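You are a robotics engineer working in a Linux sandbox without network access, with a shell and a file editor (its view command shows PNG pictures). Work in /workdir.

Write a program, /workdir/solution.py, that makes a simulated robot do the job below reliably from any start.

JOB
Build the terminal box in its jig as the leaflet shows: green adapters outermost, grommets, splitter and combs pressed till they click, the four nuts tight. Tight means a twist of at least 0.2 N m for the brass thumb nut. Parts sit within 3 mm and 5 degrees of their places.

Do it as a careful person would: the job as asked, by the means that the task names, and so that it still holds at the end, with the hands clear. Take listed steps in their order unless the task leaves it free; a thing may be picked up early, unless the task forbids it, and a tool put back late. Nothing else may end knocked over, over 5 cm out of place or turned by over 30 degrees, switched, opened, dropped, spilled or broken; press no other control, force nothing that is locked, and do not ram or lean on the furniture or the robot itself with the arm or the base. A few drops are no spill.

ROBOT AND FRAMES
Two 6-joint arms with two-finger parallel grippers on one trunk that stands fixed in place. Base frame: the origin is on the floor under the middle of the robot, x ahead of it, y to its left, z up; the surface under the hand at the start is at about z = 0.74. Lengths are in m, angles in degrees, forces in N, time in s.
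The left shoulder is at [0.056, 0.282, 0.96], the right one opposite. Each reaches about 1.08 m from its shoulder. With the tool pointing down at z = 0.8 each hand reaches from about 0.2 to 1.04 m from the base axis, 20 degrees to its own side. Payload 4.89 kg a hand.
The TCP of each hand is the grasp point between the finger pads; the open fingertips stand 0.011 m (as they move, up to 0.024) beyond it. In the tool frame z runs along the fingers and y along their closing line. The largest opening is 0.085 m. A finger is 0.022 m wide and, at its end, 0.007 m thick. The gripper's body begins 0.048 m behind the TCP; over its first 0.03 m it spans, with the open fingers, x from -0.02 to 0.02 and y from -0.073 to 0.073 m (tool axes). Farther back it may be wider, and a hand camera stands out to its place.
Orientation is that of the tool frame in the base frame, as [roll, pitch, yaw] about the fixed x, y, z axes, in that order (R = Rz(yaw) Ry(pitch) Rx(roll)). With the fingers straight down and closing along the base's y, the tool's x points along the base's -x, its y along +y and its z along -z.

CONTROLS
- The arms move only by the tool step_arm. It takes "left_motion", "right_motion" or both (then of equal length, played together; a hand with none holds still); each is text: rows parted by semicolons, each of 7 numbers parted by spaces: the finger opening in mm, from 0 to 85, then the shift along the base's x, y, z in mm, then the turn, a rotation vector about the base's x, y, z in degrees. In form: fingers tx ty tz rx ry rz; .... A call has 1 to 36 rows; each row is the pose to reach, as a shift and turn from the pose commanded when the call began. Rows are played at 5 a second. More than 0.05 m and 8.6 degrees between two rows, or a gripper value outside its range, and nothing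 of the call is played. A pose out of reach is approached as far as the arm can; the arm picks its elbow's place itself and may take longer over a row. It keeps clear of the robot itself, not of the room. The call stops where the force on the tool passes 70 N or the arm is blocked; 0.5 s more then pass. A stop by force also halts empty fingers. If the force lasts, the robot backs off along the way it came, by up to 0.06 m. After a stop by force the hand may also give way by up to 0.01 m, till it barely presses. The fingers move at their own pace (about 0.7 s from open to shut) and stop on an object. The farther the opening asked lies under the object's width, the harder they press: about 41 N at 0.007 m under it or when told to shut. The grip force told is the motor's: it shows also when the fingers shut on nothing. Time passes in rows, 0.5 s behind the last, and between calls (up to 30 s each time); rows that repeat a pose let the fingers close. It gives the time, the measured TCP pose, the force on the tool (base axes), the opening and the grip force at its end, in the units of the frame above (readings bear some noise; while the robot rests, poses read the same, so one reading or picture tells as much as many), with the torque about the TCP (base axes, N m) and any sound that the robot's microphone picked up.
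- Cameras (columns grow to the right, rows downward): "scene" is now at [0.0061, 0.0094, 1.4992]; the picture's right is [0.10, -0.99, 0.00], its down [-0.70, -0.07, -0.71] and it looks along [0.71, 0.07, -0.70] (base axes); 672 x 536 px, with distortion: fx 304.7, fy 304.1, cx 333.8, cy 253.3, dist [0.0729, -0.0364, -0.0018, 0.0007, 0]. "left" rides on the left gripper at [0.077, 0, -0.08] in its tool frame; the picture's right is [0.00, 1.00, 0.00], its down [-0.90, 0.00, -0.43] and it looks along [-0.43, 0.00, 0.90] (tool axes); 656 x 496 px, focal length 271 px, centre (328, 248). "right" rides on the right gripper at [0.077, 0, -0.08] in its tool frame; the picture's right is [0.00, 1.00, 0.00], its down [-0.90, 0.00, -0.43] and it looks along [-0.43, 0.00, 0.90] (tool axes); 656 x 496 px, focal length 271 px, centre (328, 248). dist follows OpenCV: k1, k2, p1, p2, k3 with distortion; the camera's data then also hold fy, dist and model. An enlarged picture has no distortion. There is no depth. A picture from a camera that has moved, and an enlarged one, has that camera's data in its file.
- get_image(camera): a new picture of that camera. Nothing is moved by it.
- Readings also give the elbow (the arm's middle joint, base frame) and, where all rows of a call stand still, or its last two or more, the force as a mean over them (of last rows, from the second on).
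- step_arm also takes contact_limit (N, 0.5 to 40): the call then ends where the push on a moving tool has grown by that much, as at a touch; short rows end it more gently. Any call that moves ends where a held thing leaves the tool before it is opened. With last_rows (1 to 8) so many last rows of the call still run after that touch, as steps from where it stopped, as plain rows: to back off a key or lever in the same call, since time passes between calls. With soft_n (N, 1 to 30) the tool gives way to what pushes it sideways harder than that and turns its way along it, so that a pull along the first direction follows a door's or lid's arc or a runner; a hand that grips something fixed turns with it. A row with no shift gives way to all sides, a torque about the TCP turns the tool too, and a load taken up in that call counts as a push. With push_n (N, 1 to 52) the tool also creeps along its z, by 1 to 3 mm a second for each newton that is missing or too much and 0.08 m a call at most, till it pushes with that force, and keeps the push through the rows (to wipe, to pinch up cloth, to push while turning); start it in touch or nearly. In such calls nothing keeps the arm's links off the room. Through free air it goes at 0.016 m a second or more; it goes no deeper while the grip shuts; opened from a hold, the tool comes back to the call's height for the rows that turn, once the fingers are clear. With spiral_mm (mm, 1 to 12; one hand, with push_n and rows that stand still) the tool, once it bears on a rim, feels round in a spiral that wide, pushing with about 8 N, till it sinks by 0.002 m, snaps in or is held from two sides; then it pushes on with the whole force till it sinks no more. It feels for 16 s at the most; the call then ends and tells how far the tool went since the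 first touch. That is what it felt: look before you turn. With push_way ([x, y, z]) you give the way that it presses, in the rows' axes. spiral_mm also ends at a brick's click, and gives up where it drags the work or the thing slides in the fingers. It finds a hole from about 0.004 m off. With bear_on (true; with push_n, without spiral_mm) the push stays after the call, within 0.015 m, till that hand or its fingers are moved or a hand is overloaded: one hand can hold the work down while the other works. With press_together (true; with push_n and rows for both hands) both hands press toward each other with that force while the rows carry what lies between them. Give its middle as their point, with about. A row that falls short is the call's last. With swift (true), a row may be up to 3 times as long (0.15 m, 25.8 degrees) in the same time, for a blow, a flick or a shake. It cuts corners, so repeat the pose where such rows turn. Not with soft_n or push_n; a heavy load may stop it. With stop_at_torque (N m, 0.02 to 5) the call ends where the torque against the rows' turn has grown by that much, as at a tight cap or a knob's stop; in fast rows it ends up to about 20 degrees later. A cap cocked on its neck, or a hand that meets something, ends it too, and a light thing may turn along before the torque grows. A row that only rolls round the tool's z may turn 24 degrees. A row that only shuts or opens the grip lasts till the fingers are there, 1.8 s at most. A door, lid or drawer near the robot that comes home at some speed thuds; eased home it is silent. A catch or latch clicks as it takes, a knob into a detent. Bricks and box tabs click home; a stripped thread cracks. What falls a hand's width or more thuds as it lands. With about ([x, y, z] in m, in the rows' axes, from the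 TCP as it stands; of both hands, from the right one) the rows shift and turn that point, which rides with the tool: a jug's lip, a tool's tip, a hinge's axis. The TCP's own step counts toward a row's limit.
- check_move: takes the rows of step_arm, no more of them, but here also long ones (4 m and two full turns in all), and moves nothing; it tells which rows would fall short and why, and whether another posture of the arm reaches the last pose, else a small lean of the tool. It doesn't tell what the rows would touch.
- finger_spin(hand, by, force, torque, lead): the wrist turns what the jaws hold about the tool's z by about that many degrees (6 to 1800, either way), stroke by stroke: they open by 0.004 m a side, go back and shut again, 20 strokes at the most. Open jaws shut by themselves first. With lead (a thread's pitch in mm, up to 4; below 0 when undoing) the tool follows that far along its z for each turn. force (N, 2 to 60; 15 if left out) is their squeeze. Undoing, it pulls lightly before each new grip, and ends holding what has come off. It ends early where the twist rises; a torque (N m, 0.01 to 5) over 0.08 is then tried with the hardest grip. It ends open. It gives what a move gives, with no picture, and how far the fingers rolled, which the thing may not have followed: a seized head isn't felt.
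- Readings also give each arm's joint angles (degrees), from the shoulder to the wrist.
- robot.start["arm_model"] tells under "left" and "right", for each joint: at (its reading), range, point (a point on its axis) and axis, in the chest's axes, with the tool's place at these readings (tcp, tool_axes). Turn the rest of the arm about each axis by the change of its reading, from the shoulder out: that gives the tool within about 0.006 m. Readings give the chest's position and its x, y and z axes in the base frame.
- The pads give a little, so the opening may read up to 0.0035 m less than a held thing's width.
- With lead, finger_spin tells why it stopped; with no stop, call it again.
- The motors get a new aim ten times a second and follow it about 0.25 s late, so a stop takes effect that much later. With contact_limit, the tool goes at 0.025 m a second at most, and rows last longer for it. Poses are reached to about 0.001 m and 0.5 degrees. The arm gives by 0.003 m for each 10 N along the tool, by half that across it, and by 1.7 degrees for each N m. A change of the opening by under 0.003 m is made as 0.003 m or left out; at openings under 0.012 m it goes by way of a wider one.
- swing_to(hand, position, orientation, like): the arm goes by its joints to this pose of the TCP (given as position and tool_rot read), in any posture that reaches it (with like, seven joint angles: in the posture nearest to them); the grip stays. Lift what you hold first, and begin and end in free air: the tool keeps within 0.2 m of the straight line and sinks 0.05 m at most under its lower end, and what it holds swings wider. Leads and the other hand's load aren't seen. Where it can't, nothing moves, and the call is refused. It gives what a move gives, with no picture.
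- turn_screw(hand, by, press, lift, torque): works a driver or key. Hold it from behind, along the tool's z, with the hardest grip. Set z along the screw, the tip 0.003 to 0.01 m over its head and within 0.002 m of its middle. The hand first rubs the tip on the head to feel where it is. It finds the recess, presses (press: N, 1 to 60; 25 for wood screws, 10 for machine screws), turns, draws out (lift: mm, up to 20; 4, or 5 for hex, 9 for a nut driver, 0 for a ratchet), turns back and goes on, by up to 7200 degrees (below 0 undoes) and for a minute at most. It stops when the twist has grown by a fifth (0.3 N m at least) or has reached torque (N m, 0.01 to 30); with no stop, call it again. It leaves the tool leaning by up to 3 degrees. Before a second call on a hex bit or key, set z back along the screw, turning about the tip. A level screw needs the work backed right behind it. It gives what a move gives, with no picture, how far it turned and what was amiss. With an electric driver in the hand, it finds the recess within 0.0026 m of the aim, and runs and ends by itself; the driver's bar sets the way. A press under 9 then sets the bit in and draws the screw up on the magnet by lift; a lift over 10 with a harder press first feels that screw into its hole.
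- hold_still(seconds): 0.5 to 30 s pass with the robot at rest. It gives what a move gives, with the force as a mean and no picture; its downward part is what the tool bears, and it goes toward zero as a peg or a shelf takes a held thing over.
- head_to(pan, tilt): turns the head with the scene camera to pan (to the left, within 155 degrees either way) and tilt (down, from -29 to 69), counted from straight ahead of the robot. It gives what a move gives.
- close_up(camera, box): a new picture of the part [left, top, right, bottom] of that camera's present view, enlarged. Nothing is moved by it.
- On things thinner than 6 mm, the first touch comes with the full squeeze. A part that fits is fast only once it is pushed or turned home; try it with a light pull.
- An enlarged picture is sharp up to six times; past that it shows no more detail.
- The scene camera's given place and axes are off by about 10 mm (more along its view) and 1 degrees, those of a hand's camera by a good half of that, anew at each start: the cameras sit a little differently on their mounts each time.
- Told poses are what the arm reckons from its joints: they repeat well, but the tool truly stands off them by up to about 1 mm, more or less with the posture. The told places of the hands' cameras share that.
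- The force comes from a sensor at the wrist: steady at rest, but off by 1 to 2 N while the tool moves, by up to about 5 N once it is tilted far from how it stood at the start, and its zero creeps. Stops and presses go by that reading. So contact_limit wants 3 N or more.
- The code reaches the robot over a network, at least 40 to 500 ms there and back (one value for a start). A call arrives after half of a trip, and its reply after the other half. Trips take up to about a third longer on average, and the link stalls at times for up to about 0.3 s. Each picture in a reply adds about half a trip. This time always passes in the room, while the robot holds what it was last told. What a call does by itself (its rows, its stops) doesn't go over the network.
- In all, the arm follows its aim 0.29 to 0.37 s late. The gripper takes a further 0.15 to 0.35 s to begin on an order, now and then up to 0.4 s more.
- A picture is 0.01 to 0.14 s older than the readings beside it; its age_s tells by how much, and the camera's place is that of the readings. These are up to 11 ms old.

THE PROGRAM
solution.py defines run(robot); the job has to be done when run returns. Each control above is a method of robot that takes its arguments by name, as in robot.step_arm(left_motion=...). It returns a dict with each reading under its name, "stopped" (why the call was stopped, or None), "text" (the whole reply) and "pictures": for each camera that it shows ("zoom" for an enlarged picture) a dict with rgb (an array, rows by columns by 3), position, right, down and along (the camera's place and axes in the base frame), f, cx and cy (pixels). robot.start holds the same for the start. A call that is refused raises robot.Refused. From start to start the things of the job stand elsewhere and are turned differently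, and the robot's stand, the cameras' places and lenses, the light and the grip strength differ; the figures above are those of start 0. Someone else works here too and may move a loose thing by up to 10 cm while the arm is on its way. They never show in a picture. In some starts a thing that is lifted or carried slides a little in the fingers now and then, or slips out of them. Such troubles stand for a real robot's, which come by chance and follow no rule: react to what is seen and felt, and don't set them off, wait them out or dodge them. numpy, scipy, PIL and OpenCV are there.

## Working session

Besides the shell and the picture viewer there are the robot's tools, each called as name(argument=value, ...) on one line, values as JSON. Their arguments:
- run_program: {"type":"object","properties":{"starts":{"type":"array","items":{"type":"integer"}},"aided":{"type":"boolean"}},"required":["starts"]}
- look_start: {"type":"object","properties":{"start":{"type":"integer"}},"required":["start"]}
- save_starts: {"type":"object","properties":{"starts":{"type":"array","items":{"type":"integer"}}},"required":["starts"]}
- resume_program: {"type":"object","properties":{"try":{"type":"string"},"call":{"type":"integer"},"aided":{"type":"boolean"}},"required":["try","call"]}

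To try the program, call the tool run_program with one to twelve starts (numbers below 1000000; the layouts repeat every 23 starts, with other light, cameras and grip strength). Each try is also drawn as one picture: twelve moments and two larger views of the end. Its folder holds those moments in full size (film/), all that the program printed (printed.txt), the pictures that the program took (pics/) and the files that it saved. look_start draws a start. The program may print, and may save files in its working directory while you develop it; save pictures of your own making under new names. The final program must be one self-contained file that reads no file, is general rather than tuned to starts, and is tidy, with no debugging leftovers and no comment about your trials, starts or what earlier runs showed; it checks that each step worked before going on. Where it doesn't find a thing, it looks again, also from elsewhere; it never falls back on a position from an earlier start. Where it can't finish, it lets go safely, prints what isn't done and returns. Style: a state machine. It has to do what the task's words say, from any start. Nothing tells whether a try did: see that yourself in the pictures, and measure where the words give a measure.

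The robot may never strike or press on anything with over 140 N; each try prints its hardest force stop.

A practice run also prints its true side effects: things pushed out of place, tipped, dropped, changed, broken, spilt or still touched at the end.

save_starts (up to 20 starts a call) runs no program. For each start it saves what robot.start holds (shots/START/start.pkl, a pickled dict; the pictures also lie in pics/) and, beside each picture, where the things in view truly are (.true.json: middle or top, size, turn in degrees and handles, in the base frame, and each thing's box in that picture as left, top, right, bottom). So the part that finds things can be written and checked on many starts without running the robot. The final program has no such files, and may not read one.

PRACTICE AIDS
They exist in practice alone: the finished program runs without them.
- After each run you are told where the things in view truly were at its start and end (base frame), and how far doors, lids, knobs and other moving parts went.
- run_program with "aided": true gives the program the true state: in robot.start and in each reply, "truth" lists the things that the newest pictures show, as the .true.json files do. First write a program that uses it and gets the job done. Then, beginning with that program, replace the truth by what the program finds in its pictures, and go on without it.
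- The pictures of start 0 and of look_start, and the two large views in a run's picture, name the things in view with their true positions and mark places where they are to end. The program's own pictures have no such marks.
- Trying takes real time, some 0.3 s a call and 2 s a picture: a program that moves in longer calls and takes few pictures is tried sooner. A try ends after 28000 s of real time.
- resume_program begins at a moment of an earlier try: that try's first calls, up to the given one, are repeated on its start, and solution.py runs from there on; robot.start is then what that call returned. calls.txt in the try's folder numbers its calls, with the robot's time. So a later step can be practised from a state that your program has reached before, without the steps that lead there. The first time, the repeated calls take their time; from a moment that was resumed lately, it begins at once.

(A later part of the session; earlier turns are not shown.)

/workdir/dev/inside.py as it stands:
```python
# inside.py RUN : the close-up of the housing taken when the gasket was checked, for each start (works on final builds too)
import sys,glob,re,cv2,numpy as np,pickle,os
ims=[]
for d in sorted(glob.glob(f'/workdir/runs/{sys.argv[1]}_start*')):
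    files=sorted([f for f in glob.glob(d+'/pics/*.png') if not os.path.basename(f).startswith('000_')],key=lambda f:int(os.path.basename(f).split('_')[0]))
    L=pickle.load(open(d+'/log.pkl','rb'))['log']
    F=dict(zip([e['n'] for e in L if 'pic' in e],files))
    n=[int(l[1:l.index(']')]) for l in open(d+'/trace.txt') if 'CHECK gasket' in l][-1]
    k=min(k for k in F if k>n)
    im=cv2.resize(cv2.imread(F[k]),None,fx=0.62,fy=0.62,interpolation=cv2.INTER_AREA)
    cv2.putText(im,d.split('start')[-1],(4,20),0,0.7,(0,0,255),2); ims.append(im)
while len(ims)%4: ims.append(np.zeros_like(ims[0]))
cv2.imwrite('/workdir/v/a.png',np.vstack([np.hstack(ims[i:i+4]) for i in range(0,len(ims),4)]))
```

run_program(starts=[94,111,117,118,119,120,121,122,123,124,125,126])

```text
start 94: the program ran to its end; ended at 1797 s after 574 calls; force stops 0; side effects: none; picture: runs/019_start94/film.png
truly, at the start (base frame, m): green duplex adapter middle [0.68, -0.125, 0.753], turned 84.0 degrees; blue duplex adapter middle [0.65, 0.072, 0.753], turned 59.0 degrees; blue duplex adapter middle [0.771, -0.235, 0.753], turned -142.0 degrees; green duplex adapter middle [0.84, -0.326, 0.753], turned 69.0 degrees; drying capsule middle [0.745, -0.169, 0.759], turned -104.0 degrees; white splice cassette middle [0.693, 0.618, 0.746], turned 158.0 degrees; yellow splice cassette middle [0.759, 0.333, 0.746], turned -89.0 degrees; cassette lid middle [0.964, 0.21, 0.744], turned -96.0 degrees; rim gasket middle [0.925, -0.138, 0.744], turned 90.0 degrees; housing cover middle [0.899, 0.436, 0.753], turned -92.0 degrees; cable grommet middle [0.712, 0.437, 0.749], turned -154.0 degrees; cable grommet middle [0.682, 0.343, 0.749], turned 62.0 degrees; mini splitter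 middle [0.756, -0.059, 0.746], turned -98.0 degrees; splice comb middle [0.696, 0.502, 0.744], turned -88.0 degrees; splice comb middle [0.827, 0.609, 0.744], turned 172.0 degrees; brass thumb nut middle [0.648, 0.528, 0.747], turned -133.0 degrees
truly, at the end (base frame, m): rim gasket middle [0.795, 0.15, 0.786], turned 90.0 degrees; housing cover middle [0.795, 0.15, 0.803], turned 90.0 degrees; brass thumb nut middle [0.875, 0.22, 0.805], turned 171.0 degrees; brass thumb nut middle [0.715, 0.221, 0.805], turned 68.0 degrees; brass thumb nut middle [0.875, 0.08, 0.805], turned 26.0 degrees; brass thumb nut middle [0.715, 0.081, 0.805], turned 45.0 degrees; boot guide middle [0.54, -0.705, 0.754], turned -90.0 degrees

start 111: the program ran to its end; ended at 2029 s after 675 calls; force stops 0; side effects: none; picture: runs/019_start111/film.png
truly, at the start (base frame, m): green duplex adapter middle [0.623, -0.015, 0.753], turned -97.0 degrees; blue duplex adapter middle [0.673, -0.024, 0.753], turned -66.0 degrees; blue duplex adapter middle [0.697, -0.147, 0.753], turned 26.0 degrees; green duplex adapter middle [0.641, -0.094, 0.753], turned 122.0 degrees; drying capsule middle [0.629, -0.216, 0.759], turned 27.0 degrees; white splice cassette middle [0.763, 0.587, 0.746], turned -115.0 degrees; yellow splice cassette middle [0.782, 0.285, 0.746], turned 24.0 degrees; cassette lid middle [0.965, 0.234, 0.744], turned -5.0 degrees; rim gasket middle [0.943, -0.166, 0.744], turned 89.0 degrees; housing cover middle [1.02, 0.473, 0.753], turned -40.0 degrees; cable grommet middle [0.832, 0.369, 0.749], turned 124.0 degrees; cable grommet middle [0.746, 0.373, 0.749], turned 71.0 degrees; mini splitter middle [0.771, -0.128, 0.746], turned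 64.0 degrees; splice comb middle [0.661, 0.51, 0.744], turned 81.0 degrees; splice comb middle [0.827, 0.449, 0.744], turned -165.0 degrees; brass thumb nut middle [0.952, 0.08, 0.747], turned 143.0 degrees
truly, at the end (base frame, m): rim gasket middle [0.796, 0.1, 0.786], turned 90.0 degrees; housing cover middle [0.795, 0.101, 0.803], turned -90.0 degrees; brass thumb nut middle [0.715, 0.031, 0.805], turned 83.0 degrees; brass thumb nut middle [0.875, 0.03, 0.805], turned -1.0 degrees; brass thumb nut middle [0.875, 0.17, 0.805], turned 21.0 degrees; brass thumb nut middle [0.715, 0.171, 0.805], turned -136.0 degrees; boot guide middle [0.54, -0.755, 0.754], turned -90.0 degrees

start 117: the program ran to its end; ended at 1811 s after 585 calls; force stops 0; side effects: none; picture: runs/019_start117/film.png
truly, at the start (base frame, m): green duplex adapter middle [0.68, -0.125, 0.753], turned 84.0 degrees; blue duplex adapter middle [0.65, 0.072, 0.753], turned 59.0 degrees; blue duplex adapter middle [0.771, -0.235, 0.753], turned -142.0 degrees; green duplex adapter middle [0.84, -0.326, 0.753], turned 69.0 degrees; drying capsule middle [0.745, -0.169, 0.759], turned -104.0 degrees; white splice cassette middle [0.693, 0.618, 0.746], turned 158.0 degrees; yellow splice cassette middle [0.759, 0.333, 0.746], turned -89.0 degrees; cassette lid middle [0.964, 0.21, 0.744], turned -96.0 degrees; rim gasket middle [0.925, -0.138, 0.744], turned 90.0 degrees; housing cover middle [0.899, 0.436, 0.753], turned -92.0 degrees; cable grommet middle [0.712, 0.437, 0.749], turned -154.0 degrees; cable grommet middle [0.682, 0.343, 0.749], turned 62.0 degrees; mini splitter middle [0.756, -0.059, 0.746], turned -98.0 degrees; splice comb middle [0.696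, 0.502, 0.744], turned -88.0 degrees; splice comb middle [0.827, 0.609, 0.744], turned 172.0 degrees; brass thumb nut middle [0.648, 0.528, 0.747], turned -133.0 degrees
truly, at the end (base frame, m): rim gasket middle [0.795, 0.15, 0.786], turned 90.0 degrees; housing cover middle [0.795, 0.15, 0.803], turned 90.0 degrees; brass thumb nut middle [0.875, 0.22, 0.805], turned 177.0 degrees; brass thumb nut middle [0.715, 0.22, 0.805], turned 77.0 degrees; brass thumb nut middle [0.875, 0.08, 0.805], turned 30.0 degrees; brass thumb nut middle [0.715, 0.08, 0.805], turned 20.0 degrees; boot guide middle [0.54, -0.705, 0.754], turned -90.0 degrees

start 118: the program ran to its end; ended at 1913 s after 629 calls; force stops 0; side effects: none; picture: runs/019_start118/film.png
truly, at the start (base frame, m): green duplex adapter middle [0.98, 0.037, 0.753], turned -154.0 degrees; blue duplex adapter middle [0.71, -0.118, 0.753], turned -83.0 degrees; blue duplex adapter middle [0.761, -0.165, 0.753], turned -55.0 degrees; green duplex adapter middle [0.644, -0.009, 0.753], turned 144.0 degrees; drying capsule middle [0.732, -0.018, 0.759], turned -94.0 degrees; white splice cassette middle [0.735, 0.525, 0.746], turned -90.0 degrees; yellow splice cassette middle [0.668, 0.374, 0.746], turned 180.0 degrees; cassette lid middle [0.968, 0.186, 0.744], turned -107.0 degrees; rim gasket middle [0.889, -0.132, 0.744], turned -90.0 degrees; housing cover middle [0.882, 0.499, 0.753], turned -86.0 degrees; cable grommet middle [0.953, 0.334, 0.749], turned 27.0 degrees; cable grommet middle [0.754, 0.347, 0.749], turned 86.0 degrees; mini splitter middle [0.701, -0.068, 0.746], turned 5.0 degrees; splice comb middle [0.739, 0.656, 0.744], turned -16.0 degrees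; splice comb middle [0.634, 0.53, 0.744], turned -96.0 degrees; brass thumb nut middle [0.628, 0.078, 0.747], turned 24.0 degrees
truly, at the end (base frame, m): rim gasket middle [0.795, 0.151, 0.786], turned -90.0 degrees; housing cover middle [0.795, 0.15, 0.803], turned 90.0 degrees; brass thumb nut middle [0.875, 0.22, 0.805], turned 40.0 degrees; brass thumb nut middle [0.875, 0.08, 0.805], turned -4.0 degrees; brass thumb nut middle [0.715, 0.081, 0.805], turned 71.0 degrees; brass thumb nut middle [0.715, 0.221, 0.805], turned 30.0 degrees; boot guide middle [0.54, -0.705, 0.754], turned -90.0 degrees

start 119: the program ran to its end; ended at 1970 s after 609 calls; force stops 0; side effects: none; picture: runs/019_start119/film.png
truly, at the start (base frame, m): green duplex adapter middle [0.8, -0.271, 0.753], turned 80.0 degrees; blue duplex adapter middle [0.632, -0.136, 0.753], turned -178.0 degrees; blue duplex adapter middle [0.648, -0.046, 0.753], turned 104.0 degrees; green duplex adapter middle [0.797, -0.176, 0.753], turned -111.0 degrees; drying capsule middle [0.691, -0.166, 0.759], turned -116.0 degrees; white splice cassette middle [0.68, 0.597, 0.746], turned 59.0 degrees; yellow splice cassette middle [0.759, 0.327, 0.746], turned -75.0 degrees; cassette lid middle [0.954, 0.123, 0.744], turned 73.0 degrees; rim gasket middle [0.954, -0.231, 0.744], turned 138.0 degrees; housing cover middle [0.902, 0.528, 0.753], turned -83.0 degrees; cable grommet middle [0.716, -0.07, 0.749], turned 24.0 degrees; cable grommet middle [0.673, 0.105, 0.749], turned 175.0 degrees; mini splitter middle [0.936, -0.012, 0.746], turned 0.0 degrees; splice comb middle [0.838, 0.368, 0.744], turned 8.0 degrees; splice comb middle [0.638, 0.453, 0.744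], turned -123.0 degrees; brass thumb nut middle [0.623, 0.047, 0.747], turned -12.0 degrees
truly, at the end (base frame, m): rim gasket middle [0.796, 0.101, 0.786], turned 90.0 degrees; housing cover middle [0.795, 0.101, 0.803], turned 90.0 degrees; brass thumb nut middle [0.875, 0.03, 0.805], turned -33.0 degrees; brass thumb nut middle [0.715, 0.031, 0.805], turned -111.0 degrees; brass thumb nut middle [0.875, 0.17, 0.805], turned -157.0 degrees; brass thumb nut middle [0.715, 0.171, 0.805], turned -76.0 degrees; boot guide middle [0.54, -0.755, 0.754], turned -90.0 degrees

start 120: the program ran to its end; ended at 2232 s after 663 calls; force stops 0; side effects: none; picture: runs/019_start120/film.png
truly, at the start (base frame, m): green duplex adapter middle [0.664, 0.116, 0.753], turned -109.0 degrees; blue duplex adapter middle [0.697, -0.201, 0.753], turned -121.0 degrees; blue duplex adapter middle [0.86, -0.356, 0.753], turned -51.0 degrees; green duplex adapter middle [1.003, -0.029, 0.753], turned -16.0 degrees; drying capsule middle [0.804, -0.043, 0.759], turned -148.0 degrees; white splice cassette middle [0.713, 0.322, 0.746], turned -106.0 degrees; yellow splice cassette middle [0.751, 0.507, 0.746], turned 67.0 degrees; cassette lid middle [0.958, 0.151, 0.744], turned -91.0 degrees; rim gasket middle [0.873, -0.191, 0.744], turned -86.0 degrees; housing cover middle [0.951, 0.52, 0.753], turned 154.0 degrees; cable grommet middle [0.636, 0.297, 0.749], turned -131.0 degrees; cable grommet middle [0.919, 0.274, 0.749], turned 150.0 degrees; mini splitter middle [0.68, -0.057, 0.746], turned 174.0 degrees; splice comb middle [0.652, 0.448, 0.744], turned -123.0 degrees; splice comb middle [0.642, 0.557, 0.744], turned -127.0 degrees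; brass thumb nut middle [0.665, 0.062, 0.747], turned -85.0 degrees
truly, at the end (base frame, m): rim gasket middle [0.796, 0.1, 0.786], turned 90.0 degrees; housing cover middle [0.795, 0.101, 0.803], turned 90.0 degrees; brass thumb nut middle [0.875, 0.17, 0.805], turned -102.0 degrees; brass thumb nut middle [0.715, 0.171, 0.805], turned -47.0 degrees; brass thumb nut middle [0.715, 0.031, 0.805], turned -57.0 degrees; brass thumb nut middle [0.875, 0.03, 0.805], turned 56.0 degrees; boot guide middle [0.54, -0.755, 0.754], turned -90.0 degrees

start 121: the program ran to its end; ended at 1955 s after 605 calls; force stops 0; side effects: none; picture: runs/019_start121/film.png
truly, at the start (base frame, m): green duplex adapter middle [0.638, -0.231, 0.753], turned -59.0 degrees; blue duplex adapter middle [0.982, 0.005, 0.753], turned -75.0 degrees; blue duplex adapter middle [0.663, -0.302, 0.753], turned -64.0 degrees; green duplex adapter middle [0.707, -0.191, 0.753], turned -88.0 degrees; drying capsule middle [0.612, -0.073, 0.759], turned -145.0 degrees; white splice cassette middle [0.713, 0.462, 0.746], turned -100.0 degrees; yellow splice cassette middle [0.728, 0.308, 0.746], turned -86.0 degrees; cassette lid middle [0.966, 0.125, 0.744], turned -87.0 degrees; rim gasket middle [0.911, -0.161, 0.744], turned 35.0 degrees; housing cover middle [0.903, 0.354, 0.753], turned -13.0 degrees; cable grommet middle [0.665, 0.067, 0.749], turned 14.0 degrees; cable grommet middle [0.913, 0.538, 0.749], turned -99.0 degrees; mini splitter middle [0.683, -0.086, 0.746], turned -54.0 degrees; splice comb middle [0.622, 0.575, 0.744], turned -28.0 degrees; splice comb middle [0.656, 0.209, 0.744], turned 151.0 degrees; brass thumb nut middle [0.653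, 0.365, 0.747], turned 16.0 degrees
truly, at the end (base frame, m): rim gasket middle [0.796, 0.1, 0.786], turned -90.0 degrees; housing cover middle [0.795, 0.1, 0.803], turned -91.0 degrees; brass thumb nut middle [0.875, 0.17, 0.805], turned -5.0 degrees; brass thumb nut middle [0.875, 0.03, 0.805], turned -142.0 degrees; brass thumb nut middle [0.715, 0.171, 0.805], turned 163.0 degrees; brass thumb nut middle [0.715, 0.031, 0.805], turned -130.0 degrees; boot guide middle [0.54, -0.755, 0.754], turned -90.0 degrees

start 122: the program ran to its end; ended at 2108 s after 669 calls; force stops 0; side effects: none; picture: runs/019_start122/film.png
truly, at the start (base frame, m): green duplex adapter middle [0.95, 0.07, 0.753], turned -161.0 degrees; blue duplex adapter middle [0.804, 0.005, 0.753], turned 62.0 degrees; blue duplex adapter middle [0.812, -0.182, 0.753], turned 147.0 degrees; green duplex adapter middle [0.658, -0.006, 0.753], turned -161.0 degrees; drying capsule middle [0.673, -0.162, 0.759], turned -114.0 degrees; white splice cassette middle [0.694, 0.559, 0.746], turned -94.0 degrees; yellow splice cassette middle [0.787, 0.403, 0.746], turned -82.0 degrees; cassette lid middle [0.947, 0.254, 0.744], turned -101.0 degrees; rim gasket middle [0.937, -0.107, 0.744], turned 85.0 degrees; housing cover middle [0.982, 0.566, 0.753], turned -178.0 degrees; cable grommet middle [0.72, 0.465, 0.749], turned -163.0 degrees; cable grommet middle [0.771, 0.712, 0.749], turned -32.0 degrees; mini splitter middle [0.68, -0.109, 0.746], turned 19.0 degrees; splice comb middle [0.78, 0.599, 0.744], turned 156.0 degrees; splice comb middle [0.689, 0.386, 0.744], turned 93.0 degrees; brass thumb nut middle [0.589, 0.061, 0.747], turned 67.0 degrees
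truly, at the end (base frame, m): rim gasket middle [0.795, 0.201, 0.786], turned 90.0 degrees; housing cover middle [0.795, 0.201, 0.803], turned 90.0 degrees; brass thumb nut middle [0.875, 0.27, 0.805], turned 75.0 degrees; brass thumb nut middle [0.715, 0.131, 0.805], turned -157.0 degrees; brass thumb nut middle [0.715, 0.271, 0.805], turned 19.0 degrees; brass thumb nut middle [0.875, 0.13, 0.805], turned 127.0 degrees; boot guide middle [0.54, -0.655, 0.754], turned -90.0 degrees; polishing plate middle [0.555, -0.815, 0.787], turned -78.0 degrees

start 123: the program ran to its end; ended at 2026 s after 661 calls; force stops 0; side effects: none; picture: runs/019_start123/film.png
truly, at the start (base frame, m): green duplex adapter middle [0.722, 0.018, 0.753], turned 99.0 degrees; blue duplex adapter middle [0.891, -0.302, 0.753], turned 41.0 degrees; blue duplex adapter middle [0.808, -0.088, 0.753], turned -23.0 degrees; green duplex adapter middle [0.971, 0.193, 0.753], turned -63.0 degrees; drying capsule middle [0.854, -0.001, 0.759], turned -81.0 degrees; white splice cassette middle [0.783, 0.562, 0.746], turned -78.0 degrees; yellow splice cassette middle [0.741, 0.401, 0.746], turned -84.0 degrees; cassette lid middle [1.0, 0.052, 0.744], turned -71.0 degrees; rim gasket middle [1.036, -0.178, 0.744], turned 104.0 degrees; housing cover middle [0.946, 0.54, 0.753], turned 98.0 degrees; cable grommet middle [0.96, 0.376, 0.749], turned 139.0 degrees; cable grommet middle [0.674, 0.34, 0.749], turned 35.0 degrees; mini splitter middle [0.693, 0.273, 0.746], turned 140.0 degrees; splice comb middle [0.831, 0.718, 0.744], turned -44.0 degrees; splice comb middle [0.674, 0.631, 0.744], turned -157.0 degrees; brass thumb nut middle [0.677, 0.15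, 0.747], turned -129.0 degrees
truly, at the end (base frame, m): rim gasket middle [0.845, 0.2, 0.786], turned 89.0 degrees; housing cover middle [0.844, 0.2, 0.803], turned -90.0 degrees; brass thumb nut middle [0.925, 0.129, 0.805], turned -154.0 degrees; brass thumb nut middle [0.925, 0.269, 0.805], turned 35.0 degrees; brass thumb nut middle [0.765, 0.13, 0.805], turned -142.0 degrees; brass thumb nut middle [0.765, 0.27, 0.805], turned 106.0 degrees; boot guide middle [0.59, -0.655, 0.754], turned -90.0 degrees; polishing plate middle [0.605, -0.815, 0.787], turned -78.0 degrees

start 124: the program ran to its end; ended at 1834 s after 632 calls; force stops 0; side effects: none; picture: runs/019_start124/film.png
truly, at the start (base frame, m): green duplex adapter middle [0.762, -0.212, 0.753], turned -129.0 degrees; blue duplex adapter middle [0.916, 0.059, 0.753], turned 133.0 degrees; blue duplex adapter middle [0.702, 0.035, 0.753], turned 61.0 degrees; green duplex adapter middle [0.638, 0.122, 0.753], turned 179.0 degrees; drying capsule middle [0.828, -0.028, 0.759], turned -82.0 degrees; white splice cassette middle [0.728, 0.671, 0.746], turned -6.0 degrees; yellow splice cassette middle [0.752, 0.49, 0.746], turned 91.0 degrees; cassette lid middle [0.956, 0.188, 0.744], turned -106.0 degrees; rim gasket middle [0.886, -0.197, 0.744], turned 93.0 degrees; housing cover middle [0.942, 0.569, 0.753], turned 35.0 degrees; cable grommet middle [0.97, 0.307, 0.749], turned -124.0 degrees; cable grommet middle [0.63, 0.382, 0.749], turned 59.0 degrees; mini splitter middle [0.648, 0.24, 0.746], turned -108.0 degrees; splice comb middle [0.61, 0.471, 0.744], turned 148.0 degrees; splice comb middle [0.679, 0.601, 0.744], turned 90.0 degrees; brass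 thumb nut middle [0.695, 0.391, 0.747], turned -161.0 degrees
truly, at the end (base frame, m): rim gasket middle [0.795, 0.201, 0.786], turned -90.0 degrees; housing cover middle [0.795, 0.2, 0.803], turned -91.0 degrees; brass thumb nut middle [0.715, 0.271, 0.805], turned 149.0 degrees; brass thumb nut middle [0.875, 0.13, 0.805], turned -5.0 degrees; brass thumb nut middle [0.875, 0.27, 0.805], turned -101.0 degrees; brass thumb nut middle [0.715, 0.131, 0.805], turned 69.0 degrees; boot guide middle [0.54, -0.655, 0.754], turned -90.0 degrees; polishing plate middle [0.555, -0.815, 0.787], turned -78.0 degrees

start 125: the program ran to its end; ended at 2054 s after 693 calls; force stops 0; side effects: none; picture: runs/019_start125/film.png
truly, at the start (base frame, m): green duplex adapter middle [0.676, -0.023, 0.753], turned -78.0 degrees; blue duplex adapter middle [0.797, 0.003, 0.753], turned 161.0 degrees; blue duplex adapter middle [0.71, -0.175, 0.753], turned -13.0 degrees; green duplex adapter middle [0.755, -0.238, 0.753], turned -39.0 degrees; drying capsule middle [0.612, 0.03, 0.759], turned 90.0 degrees; white splice cassette middle [0.762, 0.555, 0.746], turned -47.0 degrees; yellow splice cassette middle [0.662, 0.362, 0.746], turned -108.0 degrees; cassette lid middle [0.962, 0.073, 0.744], turned -77.0 degrees; rim gasket middle [0.895, -0.146, 0.744], turned -86.0 degrees; housing cover middle [0.951, 0.52, 0.753], turned -3.0 degrees; cable grommet middle [0.952, 0.207, 0.749], turned -153.0 degrees; cable grommet middle [0.728, 0.644, 0.749], turned -94.0 degrees; mini splitter middle [0.64, 0.091, 0.746], turned -113.0 degrees; splice comb middle [0.667, 0.453, 0.744], turned 179.0 degrees; splice comb middle [0.766, 0.307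, 0.744], turned -145.0 degrees; brass thumb nut middle [0.669, 0.214, 0.747], turned 85.0 degrees
truly, at the end (base frame, m): rim gasket middle [0.795, 0.15, 0.786], turned -90.0 degrees; housing cover middle [0.794, 0.151, 0.803], turned -90.0 degrees; brass thumb nut middle [0.715, 0.221, 0.805], turned 28.0 degrees; brass thumb nut middle [0.875, 0.08, 0.805], turned 134.0 degrees; brass thumb nut middle [0.715, 0.081, 0.805], turned 150.0 degrees; brass thumb nut middle [0.875, 0.22, 0.805], turned -37.0 degrees; boot guide middle [0.54, -0.705, 0.754], turned -90.0 degrees

start 126: the program ran to its end; ended at 2126 s after 648 calls; force stops 0; side effects: none; picture: runs/019_start126/film.png
truly, at the start (base frame, m): green duplex adapter middle [0.856, -0.254, 0.753], turned -68.0 degrees; blue duplex adapter middle [0.656, 0.038, 0.753], turned 91.0 degrees; blue duplex adapter middle [0.812, 0.048, 0.753], turned -103.0 degrees; green duplex adapter middle [0.875, -0.124, 0.753], turned -166.0 degrees; drying capsule middle [0.783, -0.112, 0.759], turned 133.0 degrees; white splice cassette middle [0.734, 0.717, 0.746], turned 19.0 degrees; yellow splice cassette middle [0.787, 0.489, 0.746], turned -92.0 degrees; cassette lid middle [1.041, 0.19, 0.744], turned 112.0 degrees; rim gasket middle [0.977, -0.028, 0.744], turned -89.0 degrees; housing cover middle [0.972, 0.545, 0.753], turned -1.0 degrees; cable grommet middle [0.671, 0.49, 0.749], turned 56.0 degrees; cable grommet middle [0.836, 0.395, 0.749], turned 104.0 degrees; mini splitter middle [0.736, -0.053, 0.746], turned -24.0 degrees; splice comb middle [0.753, 0.635, 0.744], turned -25.0 degrees; splice comb middle [0.691, 0.412, 0.744], turned 105.0 degrees;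 brass thumb nut middle [0.709, 0.339, 0.747], turned -29.0 degrees
truly, at the end (base frame, m): rim gasket middle [0.845, 0.25, 0.786], turned -91.0 degrees; housing cover middle [0.844, 0.25, 0.803], turned -90.0 degrees; brass thumb nut middle [0.765, 0.32, 0.805], turned -81.0 degrees; brass thumb nut middle [0.925, 0.18, 0.805], turned -87.0 degrees; brass thumb nut middle [0.765, 0.18, 0.805], turned 58.0 degrees; brass thumb nut middle [0.925, 0.32, 0.805], turned 74.0 degrees; boot guide middle [0.59, -0.605, 0.754], turned -90.0 degrees; polishing plate middle [0.605, -0.765, 0.787], turned -78.0 degrees
```

```bash
cd /workdir; export OMP_NUM_THREADS=1 OPENBLAS_NUM_THREADS=1; cat dev/sum.py; python3 dev/sum.py 019 | cut -c1-420; for d in runs/019_*; do echo "$d: $(cat $d/printed.txt | tr '\n' '|' | cut -c1-200)"; done; python3 dev/inside.py 019
```

```text
# sum.py RUN... : one line a step, with only the telling numbers; -t: only steps with trouble
import sys,glob,re
trouble='-t' in sys.argv
for r in [a for a in sys.argv[1:] if a[0]!='-']:
  for d in sorted(glob.glob(f'/workdir/runs/{r}'+('' if 'start' in r else '*'))):
    print('==',d.split('/')[-1]); line=''; kind=''; ok=0
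    def flush(n):
        global line,ok
        if line and (not trouble or re.search(r'!!|SEA|LOC|DRA|LEA\[.*A|SPIRAL|\*|=.*=',line) or not kind): print(n,kind,line)
        elif line: ok+=1
        line=''
    last=''
    for l in open(d+'/trace.txt'):
        n,rest=l.rstrip().split(' ',1); w=rest.split()
        if not w: continue
        if w[0] in('AIM','TIGHTEN','LEAVE','SEARCH') and (last=='CHECK' or last=='LEAVE'): flush(n)
        if w[0].isupper() and w[0] not in('MISHAP','DROPPED'): last=w[0]; kind=(' '.join(w[1:-2])[:9]+' '+w[-2][0]) if len(w)>3 else ''
        if w[0]=='AIM': line+=' A'
        elif w[0] in('SEARCH','LEAVE','LOCATE','RETRACE','DRAG'): line+=' '+w[0][:3]+n
        elif w[0]=='STAGE': line+=' STA'
        elif w[0]=='TIGHTEN': line+=' T'
        elif w[0]=='DROPPED': line+=' inj'
        elif w[0]=='MISHAP': line+=' !!'+n+re.sub('the .* (has slipped|isn.t where|doesn.t go|isn.t between|has shifted).*',r'\1',' '.join(w[1:]))[:70]+'!!'
        elif w[0]=='sup': line+=w[1]
        elif w[0]=='short': line+=' sh'+w[1][:-1]
        elif w[0]=='fit_loose': line+=' p'+re.findall(r'0\.(\d+)\s*\]',rest)[-1].ljust(2,'0') if re.findall(r'0\.(\d+)\s*\]',rest) else ' p0'
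        elif w[0]=='newcomers=': line+=' new%d'%rest.count('(')
        elif w[0]=='fit_fallen=': line+=' F'+n+'{'+re.sub(r'\s+',' ',' '.join(w[1:-2])).replace('. ',' ').replace('.]',']')+'}'
        elif w[0] in('fit_held=','fit_housing','fit_seated'):
            x=[float(v) for v in rest[rest.index('[')+1:rest.index(']')].split()]
            if w[0]=='fit_held=':
                line+=' h%d'%(float(w[-3])*100)+('(%.1f %.1f %.0f)'%(x[0],x[2],x[4]) if abs(x[0])>1 or abs(x[2])>1 or abs(x[4])>2 else '')
            elif w[0]=='fit_housing': line+=(' H%s(%.1f %.1f %.1f)'%(w[-2],*x[:3]) if max(map(abs,x))>1.2 else '')
            else: line+=' = %s z%.1f'%(w[-2].strip('0.]'),x[2])+(' xy%.1f,%.1f'%(x[0],x[1]) if max(abs(x[0]),abs(x[1]))>1.2 else '')+(' tilt%.0f'%max(abs(x[3]),abs(x[4])) if max(abs(x[3]),abs(x[4]))>2 else '')
        elif w[0]=='finger_spin': line+=' %s%s'%(rest.split('rolled: ')[1].split('.')[0],'!' if 'stopped' in rest else '')
        elif w[0]=='step_arm':
            if 'spiral' in rest: line+=' SPIRAL'
            elif 'push_n' in rest: line+=' P'
            if 'heard' in rest: line+='<'+rest.split('heard: ')[1][:4]+'>'
    flush('')
    if trouble: print('   +%d plain'%ok)
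    tb=[l for l in open(d+'/printed.txt') if 'Error' in l or 'Not done' in l]
    if tb: print('  ',len(tb),tb[0].strip()[:150])
== 019_start111
[59] grommet l  A110(68) p68 STA A119(92) p91 h67 sh0.7 sh1.1 P<snap> = 77 z0.4
[99] grommet l  A75(61) p59 STA A138(88) p86 h68 sh0.6 sh1.0 P<snap> = 8 z0.1
[121] green ada l  A173(86) p84 h81 sh0.7 = 79 z0.6
[145] blue adap l  A141(77) p82 h77 sh15.5 h80 SPIRAL sh0.4 = 85 z-0.4
[165] blue adap l  A99(62) p83 h77 sh0.5 = 88 z0.6
[188] green ada l  A150(79) p86 h76 sh15.3 h80 SPIRAL sh0.1 = 89 z1.0
[210] capsule l  A96(79) p82 h75 sh-0.2 = 92 z-0.0
[305] splitter l  A378(71)* p74 STA !![225]has slipped!! RET[227] A269(81) p76 STA A223(75) p76 STA !![256]has slipped!! RET[258] A164(69) p73 STA A147(67)* p76 h67 sh1.4 sh0.9 P P<snap> = 75 z-0.5
[325] white cas l  A592(88) p86 h85 sh-0.2 = 91 z-0.3
[352] comb l  A169(88) p83 h75 sh0.2 sh2.5 P P<snap> = 89 z0.8
[372] yellow ca l  A635(93) p88 h84(-0.3 5.1 0) sh0.2 = 92 z0.3
[399] comb l  A178(87) p90 h84 sh0.0 sh2.8 P P<snap> = 87 z-1.1
[420] lid l  A270(85) p91 h79 sh-0.3 = 92 z0.5
[442] gasket r  A798(67) p70 h78 sh-0.1 = 8 z1.0
[478] cover l  A1022(86) p75 STA A1022(86) p79 h80 sh0.3 = 84 z0.5
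[502] nut l  A97(79) p81 h83 sh4.9 1060 380 = 78 z2.2
[526] nut l  A116(81) p78 h80 sh6.6 1040 400 = 86 z2.3
[566] nut l  A93(82) p86 STA A75(75) p75 h83 sh5.7 1040 400 = 69 z1.1
[640] nut l  A56(69) p65 STA !![578]has slipped!! RET[580] A88(72)* p69 STA A55(71) p70 STA A106(79) p80 h84 sh6.0 1060 380 = 85 z1.9
   T 773! T 702! T 727! T 722! T 0! T 0! T 0! T 0! LEA[673]
== 019_start117
[62] grommet l  A108(74) p65 STA A91(82) p83 h67 sh22.5 h70 P sh0.9 sh0.6 P P<snap> = 72 z0.0
[102] grommet l  A108(69) p45 STA A79(81) p86 h69 sh1.2 sh0.7 P P<snap> = 82 z-0.6
[122] green ada l  A166(83) p82 h75 sh0.3 = 79 z1.1
[143] blue adap l  A146(77) p80 h71 sh0.8 = 85 z1.1
[166] blue adap r  A163(79) p82 h78 sh0.9 = 9 z1.0
[206] green ada l  A145(74) p87 STA A152(79) p84 h73 sh15.1 h78 SPIRAL sh0.6 = 86 z0.9
[227] capsule l  A109(84) p77 h79 sh0.0 = 92 z0.8
[272] splitter l  A197(75) p78 STA A245(69)* p64 h67 sh1.6 sh0.8 P<snap> = 73 z-0.8
[292] white cas l  A615(91) p85 h83 sh0.1 = 91 z0.3
[320] comb l  A-5(65) p87 h82 sh-0.2 sh2.1 P P<snap> = 92 z0.4
[341] yellow ca l  A607(91) p70 h84 sh0.1 = 9 z-0.2
[367] comb l  A152(86) p84 h74 sh-0.1 sh2.2 P P<snap> = 89 z0.6
[404] lid l  A289(91) p88 STA A292(92) p80 h86 sh-0.1 = 91 z0.4
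[426] gasket r  A901(69) p67 h81 sh-0.1 = 81 z1.1
[450] cover l  A1002(84) p73 h79 sh0.1 = 82 z0.3
[474] nut l  A77(76) p85 h82 sh5.7 1060 380 = 79 z1.4
[499] nut l  A83(76) p80 h79 sh6.0 1060 380 = 85 z1.7
[524] nut l  A85(75) p85 h84 sh6.0 1040 400 = 73 z1.7
[551] nut l  A61(69) p84 h82 sh5.7 1060 380 = 82 z2.4
   T 747! T 722! T 787! T 722! T 0! T 0! T 0! T 16! LEA[583]
== 019_start118
[73] grommet l  A92(70) p72 STA A79(63) p66 STA A103(87) p85 h62 sh1.2 sh1.0 P P<snap> = 74 z0.0
[141] grommet l  A148(72) p60 STA A118(75) p79 STA A67(69) p80 STA A90(82) p85 h64 sh1.4 sh1.3 P P<snap> = 78 z-0.0
[178] green ada l  A149(81) p70 STA A121(72) p79 h76(0.0 1.3 0) sh0.1 = 66 z-0.3 tilt2
[198] blue adap l  A124(73) p78 h72 sh0.1 = 81 z0.5
[220] blue adap l  A150(78) p78 h70 sh-0.0 = 83 z0.3
[240] green ada l  A94(63) p75 h71 sh0.4 = 85 z0.8
[261] capsule l  A75(74) p71 h72 sh-0.0 = 89 z0.6
[311] splitter l  A203(75) A109(63) p69 STA A85(64) p78 h62 sh6.6 h63 SPIRAL sh2.7 sh0.7 P P<snap> = 7 z-1.1
[332] white cas l  A429(81) p70 h81 sh-0.0 = 84 z0.3
[358] comb l  A177(85) p88 h72 sh-0.1 sh1.7 P P<snap> = 93 z0.2
[378] yellow ca l  A471(85) p71 h79 sh0.2 = 81 z0.7
[421] comb l  A202(90) p85 !![390]has slipped!! RET[392] A201(90) p85 h68 sh1.0 sh2.0 P<snap> = 87 z-0.4
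[458] lid l  A165(71) p63 STA A244(87) p67 h76(-0.2 3.0 0) sh0.3 = 88 z1.7
[478] gasket l  A840(70) p68 h75 sh-1.1 = 82 z0.6
[498] cover l  A899(79) p67 h76(-0.3 4.8 0) sh0.4 = 8 z0.7
[522] nut l  A86(77) p78 h82 sh5.5 1060 380 = 74 z1.6
[546] nut l  A80(76) p78 h80 sh5.9 1070 370 = 85 z2.0
[571] nut l  A98(75) p72 h82 sh5.3 1040 400 = 72 z1.0
[595] nut l  A84(75) p83 h81 sh5.9 1060 380 = 82 z2.4
   T 747! T 721! T 784! T 721! T 16! T 16! T 0! T 0! LEA[627]
== 019_start119
[90] grommet l  A115(70) p02 !![25]isn't where!! RET[26] A146(76) p61 STA A102(67) p64 STA A113(85) p80 h64 sh23.9 h63 P sh2.2 sh2.2 P<snap> = 72 z1.4
[137] grommet l  A71(68) A59(66) p85 STA A75(81) p84 h70 sh1.7 sh2.2 P P<snap> = 78 z0.9
[160] green ada r  A143(80) p79 h73 sh0.6 = 68 z1.3
[182] blue adap l  A138(75) p83 h75 sh-0.1 = 81 z-0.7
[207] blue adap l  A195(54)** p65 h77 sh-0.5 = 82 z-0.6
[229] green ada r  A145(79) p78 h74 sh0.2 = 84 z0.7
[250] capsule l  A69(73) p72 h72 sh0.0 = 89 z-0.1
[300] splitter l  SEA[250] A244(60)** p66 STA A79(64) p71 h60 sh1.5 sh1.1 P P<snap> = 74 z-0.4
[320] white cas l  A484(83) p80 h81 sh0.1 = 85 z0.5
[347] comb l  A176(87) p77 h72 sh0.3 sh2.6 P P P<snap> = 9 z0.3
[368] yellow ca l  A484(85) p66 h80 sh0.4 = 86 z0.7
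[394] comb l  A194(88) p84 h73 sh1.1 sh2.9 P P<snap> = 85 z0.2
[430] lid l  A234(81) p79 STA A241(87) p73 H0.43(0.4 -1.3 0.0) h78 sh0.3 = 83 z1.8
[452] gasket r  A725(65) p55 h69 sh0.2 = 81 z1.1
[473] cover l  A919(80) p70 h77 sh0.3 = 8 z0.7
[498] nut l  A86(77) p80 h78 sh6.2 1060 380 = 81 z2.0
[523] nut l  A84(77) p84 h77 sh6.1 1040 400 = 84 z2.0
[549] nut l  A108(80) p82 h80 sh5.2 1040 400 = 64 z1.4
[573] nut l  A100(78) p80 h80 sh5.6 1060 380 = 83 z1.9
   T 772! T 701! T 726! T 721! T 0! T 0! T 0! T 0! LEA[607]
== 019_start120
[76] grommet l  A116(77) p65 STA A162(68)* p55 STA A119(92) p87 h72 sh1.2 sh1.1 P<snap> = 74 z0.5
[117] grommet l  A109(70) p61 STA A116(91) p92 h71 sh1.1 sh1.1 P<snap> = 83 z0.7
[152] green ada l  A169(84) p85 h83 !![132]has slipped!! RET[134] LOC[138] new2 F[147]{0.73 propped [ 66 -45 27] tilt 179 gap -0.0} = 83 z0.6
[173] blue adap l  A180(85) p84 h81 sh0.2 = 85 z1.0
[194] blue adap r  A110(67) p79 h71 sh-0.5 = 85 z-0.3
[231] green ada l  A140(82) p66 STA A148(74) p80 h79 sh0.0 = 88 z0.4
[251] capsule l  A110(85) p75 h80 sh-0.4 = 92 z0.1
[315] splitter l  SEA[251] A206(74) p81 STA A263(83) p76 STA A122(71) p77 h71 sh1.6 sh0.7 P P<snap> = 74 z-0.9
[336] white cas l  A627(90) p88 h88 sh0.1 = 93 z0.1
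[362] comb l  A194(90) p90 h80 sh0.3 sh1.8 P P<snap> = 92 z0.5
[382] yellow ca l  A671(94) p88 h87 sh-0.2 = 95 z-0.1
[408] comb l  A236(93) p83 h82 sh-0.4 sh2.0 P P<snap> = 92 z0.1
[443] lid l  A347(93) p89 STA A314(94) p90 h84 sh-0.0 = 93 z0.4
[464] gasket r  A756(66) p66 h75 sh-0.2 = 81 z1.0
[485] cover l  A1045(88) p78 h81 sh0.1 = 85 z0.3
[541] nut l  A112(80) p87 !![496]has slipped!! RET[498] A98(75)* p87 STA A83(75) p80 h84 sh6.0 1060 380 = 78 z2.4
[566] nut l  A93(78) p86 h86 sh5.9 1040 400 = 87 z1.5
[591] nut l  A115(83) p85 h86 sh5.0 1040 400 = 73 z1.5
[629] nut l  A55(72) p80 STA A121(83) p88 h89 sh5.5 1060 380 = 88 z2.3
   T 771! T 700! T 751! T 721! T 0! T 15! T 8! T 0! LEA[661]
== 019_start121
[58] grommet l  A67(67) p70 STA A87(81) p82 h62 sh1.1 sh1.3 P P<snap> = 73 z0.4
[105] grommet l  A31(60) p03 !![63]isn't where!! RET[64] A104(73) p62 STA A78(81) p80 h60 sh1.4 sh1.1 P<snap> = 77 z-0.1
[142] green ada l  A158(80) p80<thud> !![117]has slipped!! RET[119] A139(77) p79 h74 sh0.9 = 72 z1.2
[176] blue adap l  A134(73) p78 STA A111(69) p77 h73 sh0.8 = 79 z0.6
[197] blue adap r  A86(60) p74 h69(0.0 2.3 -0) sh0.5 = 8 z0.5
[221] green ada l  A121(72) p78 h67(-0.1 -1.3 -0) sh18.0 h69 SPIRAL sh1.9 = 82 z0.8
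[241] capsule l  A79(75) p77 h73 sh-0.3 = 88 z0.5
[288] splitter l  A85(59) p69 STA A204(60)** p75 h66 sh1.1 sh0.8 P<snap> = 7 z-1.1
[308] white cas l  A412(79) p71 h69(0.3 0.3 -2) sh0.8 = 81 z0.7
[336] comb l  A161(86) p81 h71 sh-0.2 sh2.2 P P P<snap> = 89 z0.1
[357] yellow ca l  A459(84) p61 h76 sh0.9 = 83 z0.8
[385] comb l  A196(89) p78 h73 sh0.1 sh2.2 P P<snap> = 85 z-0.1
[425] lid l  A170(73) p79 STA A230(85) p72 h73 sh0.1 = 82 z2.2 = 74 z0.2
[446] gasket r  A601(62) p62 h70(-0.2 1.5 -0) sh0.2 = 82 z0.9
[467] cover l  A857(79) p64 h75 sh0.4 = 79 z1.1
[494] nut l  A105(79) p78 h78 sh6.0 1060 380 = 76 z1.8
[519] nut l  A107(79) p82 h79 sh6.2 1040 400 = 84 z2.1
[545] nut r  A73(71) p71 h77 sh5.4 1060 380 = 71 z1.0
[570] nut l  A93(75) p80 h79 sh5.9 1060 380 = 79 z1.8
   T 774! T 733! T 728! T 722! T 0! T 9! T 26! T 20! LEA[603]
== 019_start122
[59] grommet l  A126(70) p80 STA A115(83) p84 h61 sh1.5 sh1.3 P<snap> = 73 z0.5
[99] grommet l  A55(58) p74 STA A94(83) p80 h68 sh1.0 sh1.4 P P<snap> = 76 z0.4
[134] green ada l  A158(79) p45 STA A95(61) p78 h69 sh-0.1 = 75 z0.4
[156] blue adap l  A124(71) p77 h72 sh0.4 = 8 z0.2
[193] blue adap l  A68(57) p66 STA A86(59) p76 h69 sh0.1 = 81 z0.5
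[214] green ada l  A87(59) p78 h70 sh-0.0 = 83 z0.8
[235] capsule l  A81(75) p76 h75 sh0.5 = 89 z1.3
[280] splitter l  A162(68) p71 STA A74(63) p73 h65 sh1.6 sh0.9 P P<snap> = 73 z-0.9
[300] white cas l  A438(80) p83 h79 sh-0.0 = 82 z0.5
[327] comb l  A-29(63) p86 h75 sh-0.2 sh2.5 P P<snap> = 92 z0.2
[348] yellow ca l  A476(85) p83 h78 sh-0.0 = 83 z0.8
[375] comb l  A197(89) p85 h78 sh-0.1 sh2.5 P P<snap> = 85 z0.1
[396] lid l  A260(88) p77 h75 sh0.1 = 88 z1.6
[497] gasket l  A A727(65) p56 !![412]has slipped!! RET[414] A490(60) p62 !![429]has slipped!! RET[431] A-361(40)** LOC[443] new1 F[452]{0.66 propped [218 104 11] tilt 176 gap -1.4} A1948(65)** p70 STA A1577(68)* p59 h69 sh-0.1 = 82 z0.7
[532] cover l  A839(78) p55 STA A850(79) p69 h74 sh0.7 = 78 z0.5
[557] nut l  A76(73) p82 h81 sh6.0 1050 390 = 8 z1.8
[583] nut l  A62(69) p82 h78 sh6.0 1060 380 = 82 z2.3
[608] nut l  A67(71) p76 h80 sh5.4 1060 380 = 67 z1.9
[634] nut l  A86(75) p80 h79 sh5.8 1050 390 = 81 z1.9
   T 764! T 684! T 729! T 739! T 28! T 30! T 0! T 0! LEA[667]
== 019_start123
[77] grommet l  A125(79) p69 STA A69(65) p70 STA A83(83) p85 h66 sh22.3 h69 P sh0.9 sh1.0 P<snap> = 74 z0.7
[120] grommet l  A101(75) p62 STA A85(83) p88 h72 sh0.5 sh0.6 P P<snap> = 8 z-0.2
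[155] green ada l  A121(68) p67 STA A108(66) p83 h78 sh0.3 = 82 z0.8
[176] blue adap l  A79(58) p79 h77 sh-0.1 = 85 z0.8
[213] blue adap l  A130(74) p76 STA A122(69) p83 h78 sh0.6 = 86 z0.8
[233] green ada l  A156(82) p84 h76 sh-0.0 = 84 z0.7
[255] capsule l  A104(84) p76 h77 sh0.0 = 92 z0.4
[320] splitter l  SEA[255] A337(70)* p71 STA A152(70) p73 STA A302(69)** p75 h70 sh1.1 sh0.8 P P<snap> = 74 z-1.1 tilt2
[340] white cas l  A619(91) p85 h86 sh-0.0 = 92 z0.1
[367] comb l  A152(86) p82 h73 sh-0.1 sh1.9 P P<snap> = 91 z0.4
[388] yellow ca l  A640(93) p91 h84 sh0.0 = 93 z0.4
[417] comb l  A193(91) p84 h82 sh-0.6 sh1.9 P P<snap> = 85 z-2.1
[452] lid l  A357(86) p87 STA A288(92) p79 h83 sh-0.0 = 92 z0.8
[490] gasket l  A1155(80) p56 STA A842(68) p58 h74 sh-0.8 = 77 z1.1
[511] cover l  A962(83) p74 h80 sh0.2 = 82 z0.5
[537] nut l  A58(71) p78 h82 sh5.3 1050 390 = 82 z1.4
[563] nut l  A115(82) p83 h86 sh5.4 1060 380 = 86 z1.9
[603] nut l  A124(85) p75 STA A114(79) p78 h83 sh6.0 1060 380 = 74 z2.2
[627] nut l  A76(76) p82 h82 sh5.9 1050 390 = 84 z2.0
   T 764! T 722! T 748! T 718! T 0! T 20! T 1! T 0! LEA[659]
== 019_start124
[77] grommet l  A112(65) p60 STA A96(66) p68 STA A123(86) p86 h70 sh0.9 sh1.0 P P<snap> = 75 z0.8
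[119] grommet l  A92(68) p89 STA A99(79) p87 h67 sh1.2 sh1.1 P P<snap> = 77 z0.4
[140] green ada l  A92(61) p75 h77 sh0.2 = 78 z0.7
[161] blue adap l  A134(75) p82 h74(-0.0 -1.8 -0) sh0.1 = 82 z0.2
[196] blue adap l  A120(69) p63 STA A101(65) p80 h76 sh0.5 = 85 z0.8
[257] green ada l  A121(69) p86 STA A123(70) p0 !![217]isn't where!! RET[218] A162(80) p85 STA A99(63) p79 h76 sh0.8 = 86 z0.9
[277] capsule l  A101(83) p72 h77 sh0.1 = 91 z0.9
[318] splitter l  A229(78) p76 STA A88(66) p79 h67 sh1.7 sh0.8 P<snap> = 75 z-0.9
[340] white cas l  A528(87) p82 h83(1.1 0.7 -4) sh0.2 = 88 z0.1
[366] comb l  A202(90) p86 h79 sh-0.1 sh2.3 P P<snap> = 76 z1.4
[389] yellow ca l  A514(86) p84 h81 sh-0.2 = 89 z0.1
[417] comb l  A185(87) p91 h74 sh0.2 sh2.2 P P<snap> = 87 z-1.2 tilt2
[453] lid l  A362(90) p84 STA A284(91) p86 h79 sh0.0 = 88 z0.9
[474] gasket r  A851(68) p66 h77 sh-0.7 = 78 z1.2
[497] cover l  A953(82) p67 h77 sh0.3 = 81 z0.2
[522] nut l  A97(77) p76 h79 sh6.5 1050 390 = 81 z1.2
[547] nut l  A80(73) p82 h83(-0.0 1.7 -0) sh5.7 1060 380 = 85 z1.6
[573] nut l  A71(72) p74 h82 sh5.6 1060 380 = 73 z1.9
[598] nut l  A92(74) p78 h81 sh6.0 1050 390 = 84 z1.9
   T 740! T 724! T 730! T 740! T 16! T 16! T 1! T 0! LEA[630]
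== 019_start125
[75] grommet l  A120(66) p64 STA A100(65) p65 STA A82(82) p82 h63 sh1.0 sh1.2 P<snap> = 73 z1.0
[115] grommet l  A105(72) p67 STA A77(79) p83 h64 sh0.9 sh0.9 P<snap> = 78 z-0.1
[135] green ada l  A149(79) p81 h70 sh-0.0 = 75 z0.5
[155] blue adap l  A91(61) p71 h72 sh-0.0 = 81 z0.0
[175] blue adap l  A74(55) p72 h68 sh-0.0 = 82 z0.5
[219] green ada l  A103(63) p72 STA A112(68) p01 !![196]isn't where!! RET[197] A100(64) p75 h71 sh0.1 = 83 z0.8
[239] capsule l  A86(77) p78 h73 sh-0.5 = 89 z0.5
[280] splitter l  A193(74) p71 STA A84(64) p71 h64 sh1.5 sh0.6 P<snap> = 73 z-0.8 tilt2
[300] white cas l  A448(84) p72 h77 sh-0.0 = 86 z0.6
[326] comb l  A156(84) p82 h73 sh-0.3 sh2.1 P P<snap> = 92 z0.1
[346] yellow ca l  A478(84) p82 h80 sh0.1 = 8 z0.4
[372] comb l  A155(84) p57 h76 sh-0.5 sh2.5 P<snap> = 88 z0.4
[406] lid l  A276(84) p87 STA A257(88) p65 h75 sh0.0 = 9 z0.7
[427] gasket r  A757(66) p72 h74 sh-0.2 = 82 z1.3
[452] cover l  A920(81) p66 h75(-0.1 5.7 0) sh0.5 = 8 z0.8
[478] nut l  A99(76) p79 h83 sh4.9 1060 380 = 8 z1.3
[539] nut l  A90(74) p79 !![489]has slipped!! RET[491] A37(65)* A21(66) p70 STA A97(77) p82 h79 sh6.3 1060 380 = 83 z2.3
[618] nut l  A99(79) p77 !![551]has slipped!! RET[553] A79(68)* A60(71) p72 STA A52(67) p74 STA A94(75) p78 h80 sh5.8 1040 400 = 65 z1.1
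[659] nut l  A41(66) p67 STA A74(72) p78 h81 sh5.8 1060 380 = 81 z2.0
   T 748! T 722! T 728! T 723! T 16! T 0! T 9! T 20! LEA[691]
== 019_start126
[75] grommet l  A89(67) p55 STA A68(68) p85 STA A108(82) p77 h63 sh1.4 sh0.9 P<snap> = 73 z0.3
[116] grommet l  A82(66) p61 STA A96(80) p81 h68 sh0.8 sh1.0 P P<snap> = 76 z-1.0
[162] green ada l  A152(77) p05 !![122]isn't where!! RET[123] A179(85) p73 STA A79(57) p76 h73 sh0.1 = 67 z-0.1 tilt2
[182] blue adap l  A119(71) p78 h70 sh-0.0 = 81 z0.6
[204] blue adap l  A148(76) p77 h67 sh-0.4 = 81 z0.3
[241] green ada l  A132(70) p80 STA A131(75) p78 h70 sh0.1 = 82 z1.3
[263] capsule l  A84(77) p70 h74 sh-0.0 = 89 z0.4
[307] splitter l  A140(65) p67 STA A73(63) p71 h64 sh4.3 h50 SPIRAL sh1.5 sh1.1 P<snap> = 74 z-0.9 tilt2
[328] white cas l  A422(80) p78 h80 sh0.1 = 84 z0.3
[354] comb l  A168(84) p82 h77 sh-0.3 sh2.0 P P<snap> = 88 z0.5
[375] yellow ca l  A430(82) p81 h77 sh0.2 = 84 z0.6
[403] comb l  A200(90) p82 h79 sh0.0 sh2.4 P P<snap> = 84 z-1.2
[438] lid l  A177(70) p81 STA A255(88) p69 h75 sh-0.4 = 87 z0.6
[477] gasket l  A956(74) p51 STA A755(66) p58 h75 sh-0.1 = 79 z0.7
[512] cover l  A847(78) p52 STA A852(78) p69 h76 sh0.3 = 78 z0.7
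[538] nut l  A81(73) p78 h81 sh5.7 1050 390 = 78 z1.4
[564] nut l  A79(76) p79 h79 sh6.1 1060 380 = 82 z2.0
[589] nut l  A69(71) p82 h78 sh6.1 1060 380 = 7 z1.9
[614] nut l  A73(70) p79 h80 sh6.4 1050 390 = 81 z1.7
   T 761! T 720! T 720! T 735! T 0! T 0! T 16! T 0! LEA[646]
== 019_start94
[59] grommet l  A93(73) p66 STA A100(80) p83 h73 sh1.3 sh1.6 P P<snap> = 77 z1.2
[98] grommet l  A126(72) p77 STA A115(85) p85 h75(-0.0 2.8 -0) sh1.4 sh1.5 P<snap> = 79 z0.8
[118] green ada l  A173(85) p87 h81 sh-0.0 = 86 z0.4
[139] blue adap l  A170(81) p88 h83 sh0.6 = 87 z0.6
[161] blue adap r  A139(74) p83 h81(0.0 4.1 0) sh0.4 = 89 z0.8
[201] green ada l  A115(71) p83 STA A182(84) p89 h79 sh15.1 h81 SPIRAL sh0.0 = 88 z0.9
[221] capsule l  A107(85) p79 h75 sh0.1 = 93 z0.5
[265] splitter l  A251(80) p76 STA A300(74)* p83 h70 sh1.4 sh0.8 P<snap> = 75 z-1.1
[285] white cas l  A659(94) p86 h86 sh-0.2 = 93 z0.1
[312] comb l  A186(89) p91 h82 sh-0.1 sh2.6 P P<snap> = 87 z1.6
[332] yellow ca l  A628(92) p89 h87(-0.1 6.0 -0) sh0.2 = 95 z0.2
[362] comb l  A179(86) p79 h78 sh-0.2 sh2.3 P P P<snap> = 87 z0.5
[397] lid l  A316(94) p92 STA !![373]has slipped!! RET[375] A325(95) p85 h85 sh0.0 = 93 z0.3
[418] gasket r  A842(68) p73 h72 sh-0.9 = 81 z1.4
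[441] cover l  A1065(86) p78 h82 sh0.5 = 85 z0.3
[467] nut l  A81(78) p87 h82 sh5.9 1060 380 = 86 z1.7
[491] nut l  A92(80) p84 h83 sh6.4 1060 380 = 88 z1.9
[516] nut l  A91(77) p75 h84 sh5.4 1040 400 = 75 z1.5
[540] nut l  A64(73) p83 h84 sh7.2 1060 380 = 87 z1.9
   T 772! T 711! T 727! T 721! T 7! T 16! T 0! T 28! LEA[572]
runs/019_start111: 
runs/019_start117: 
runs/019_start118: 
runs/019_start119: 
runs/019_start120: 
runs/019_start121: 
runs/019_start122: 
runs/019_start123: 
runs/019_start124: 
runs/019_start125: 
runs/019_start126: 
runs/019_start94: 
```

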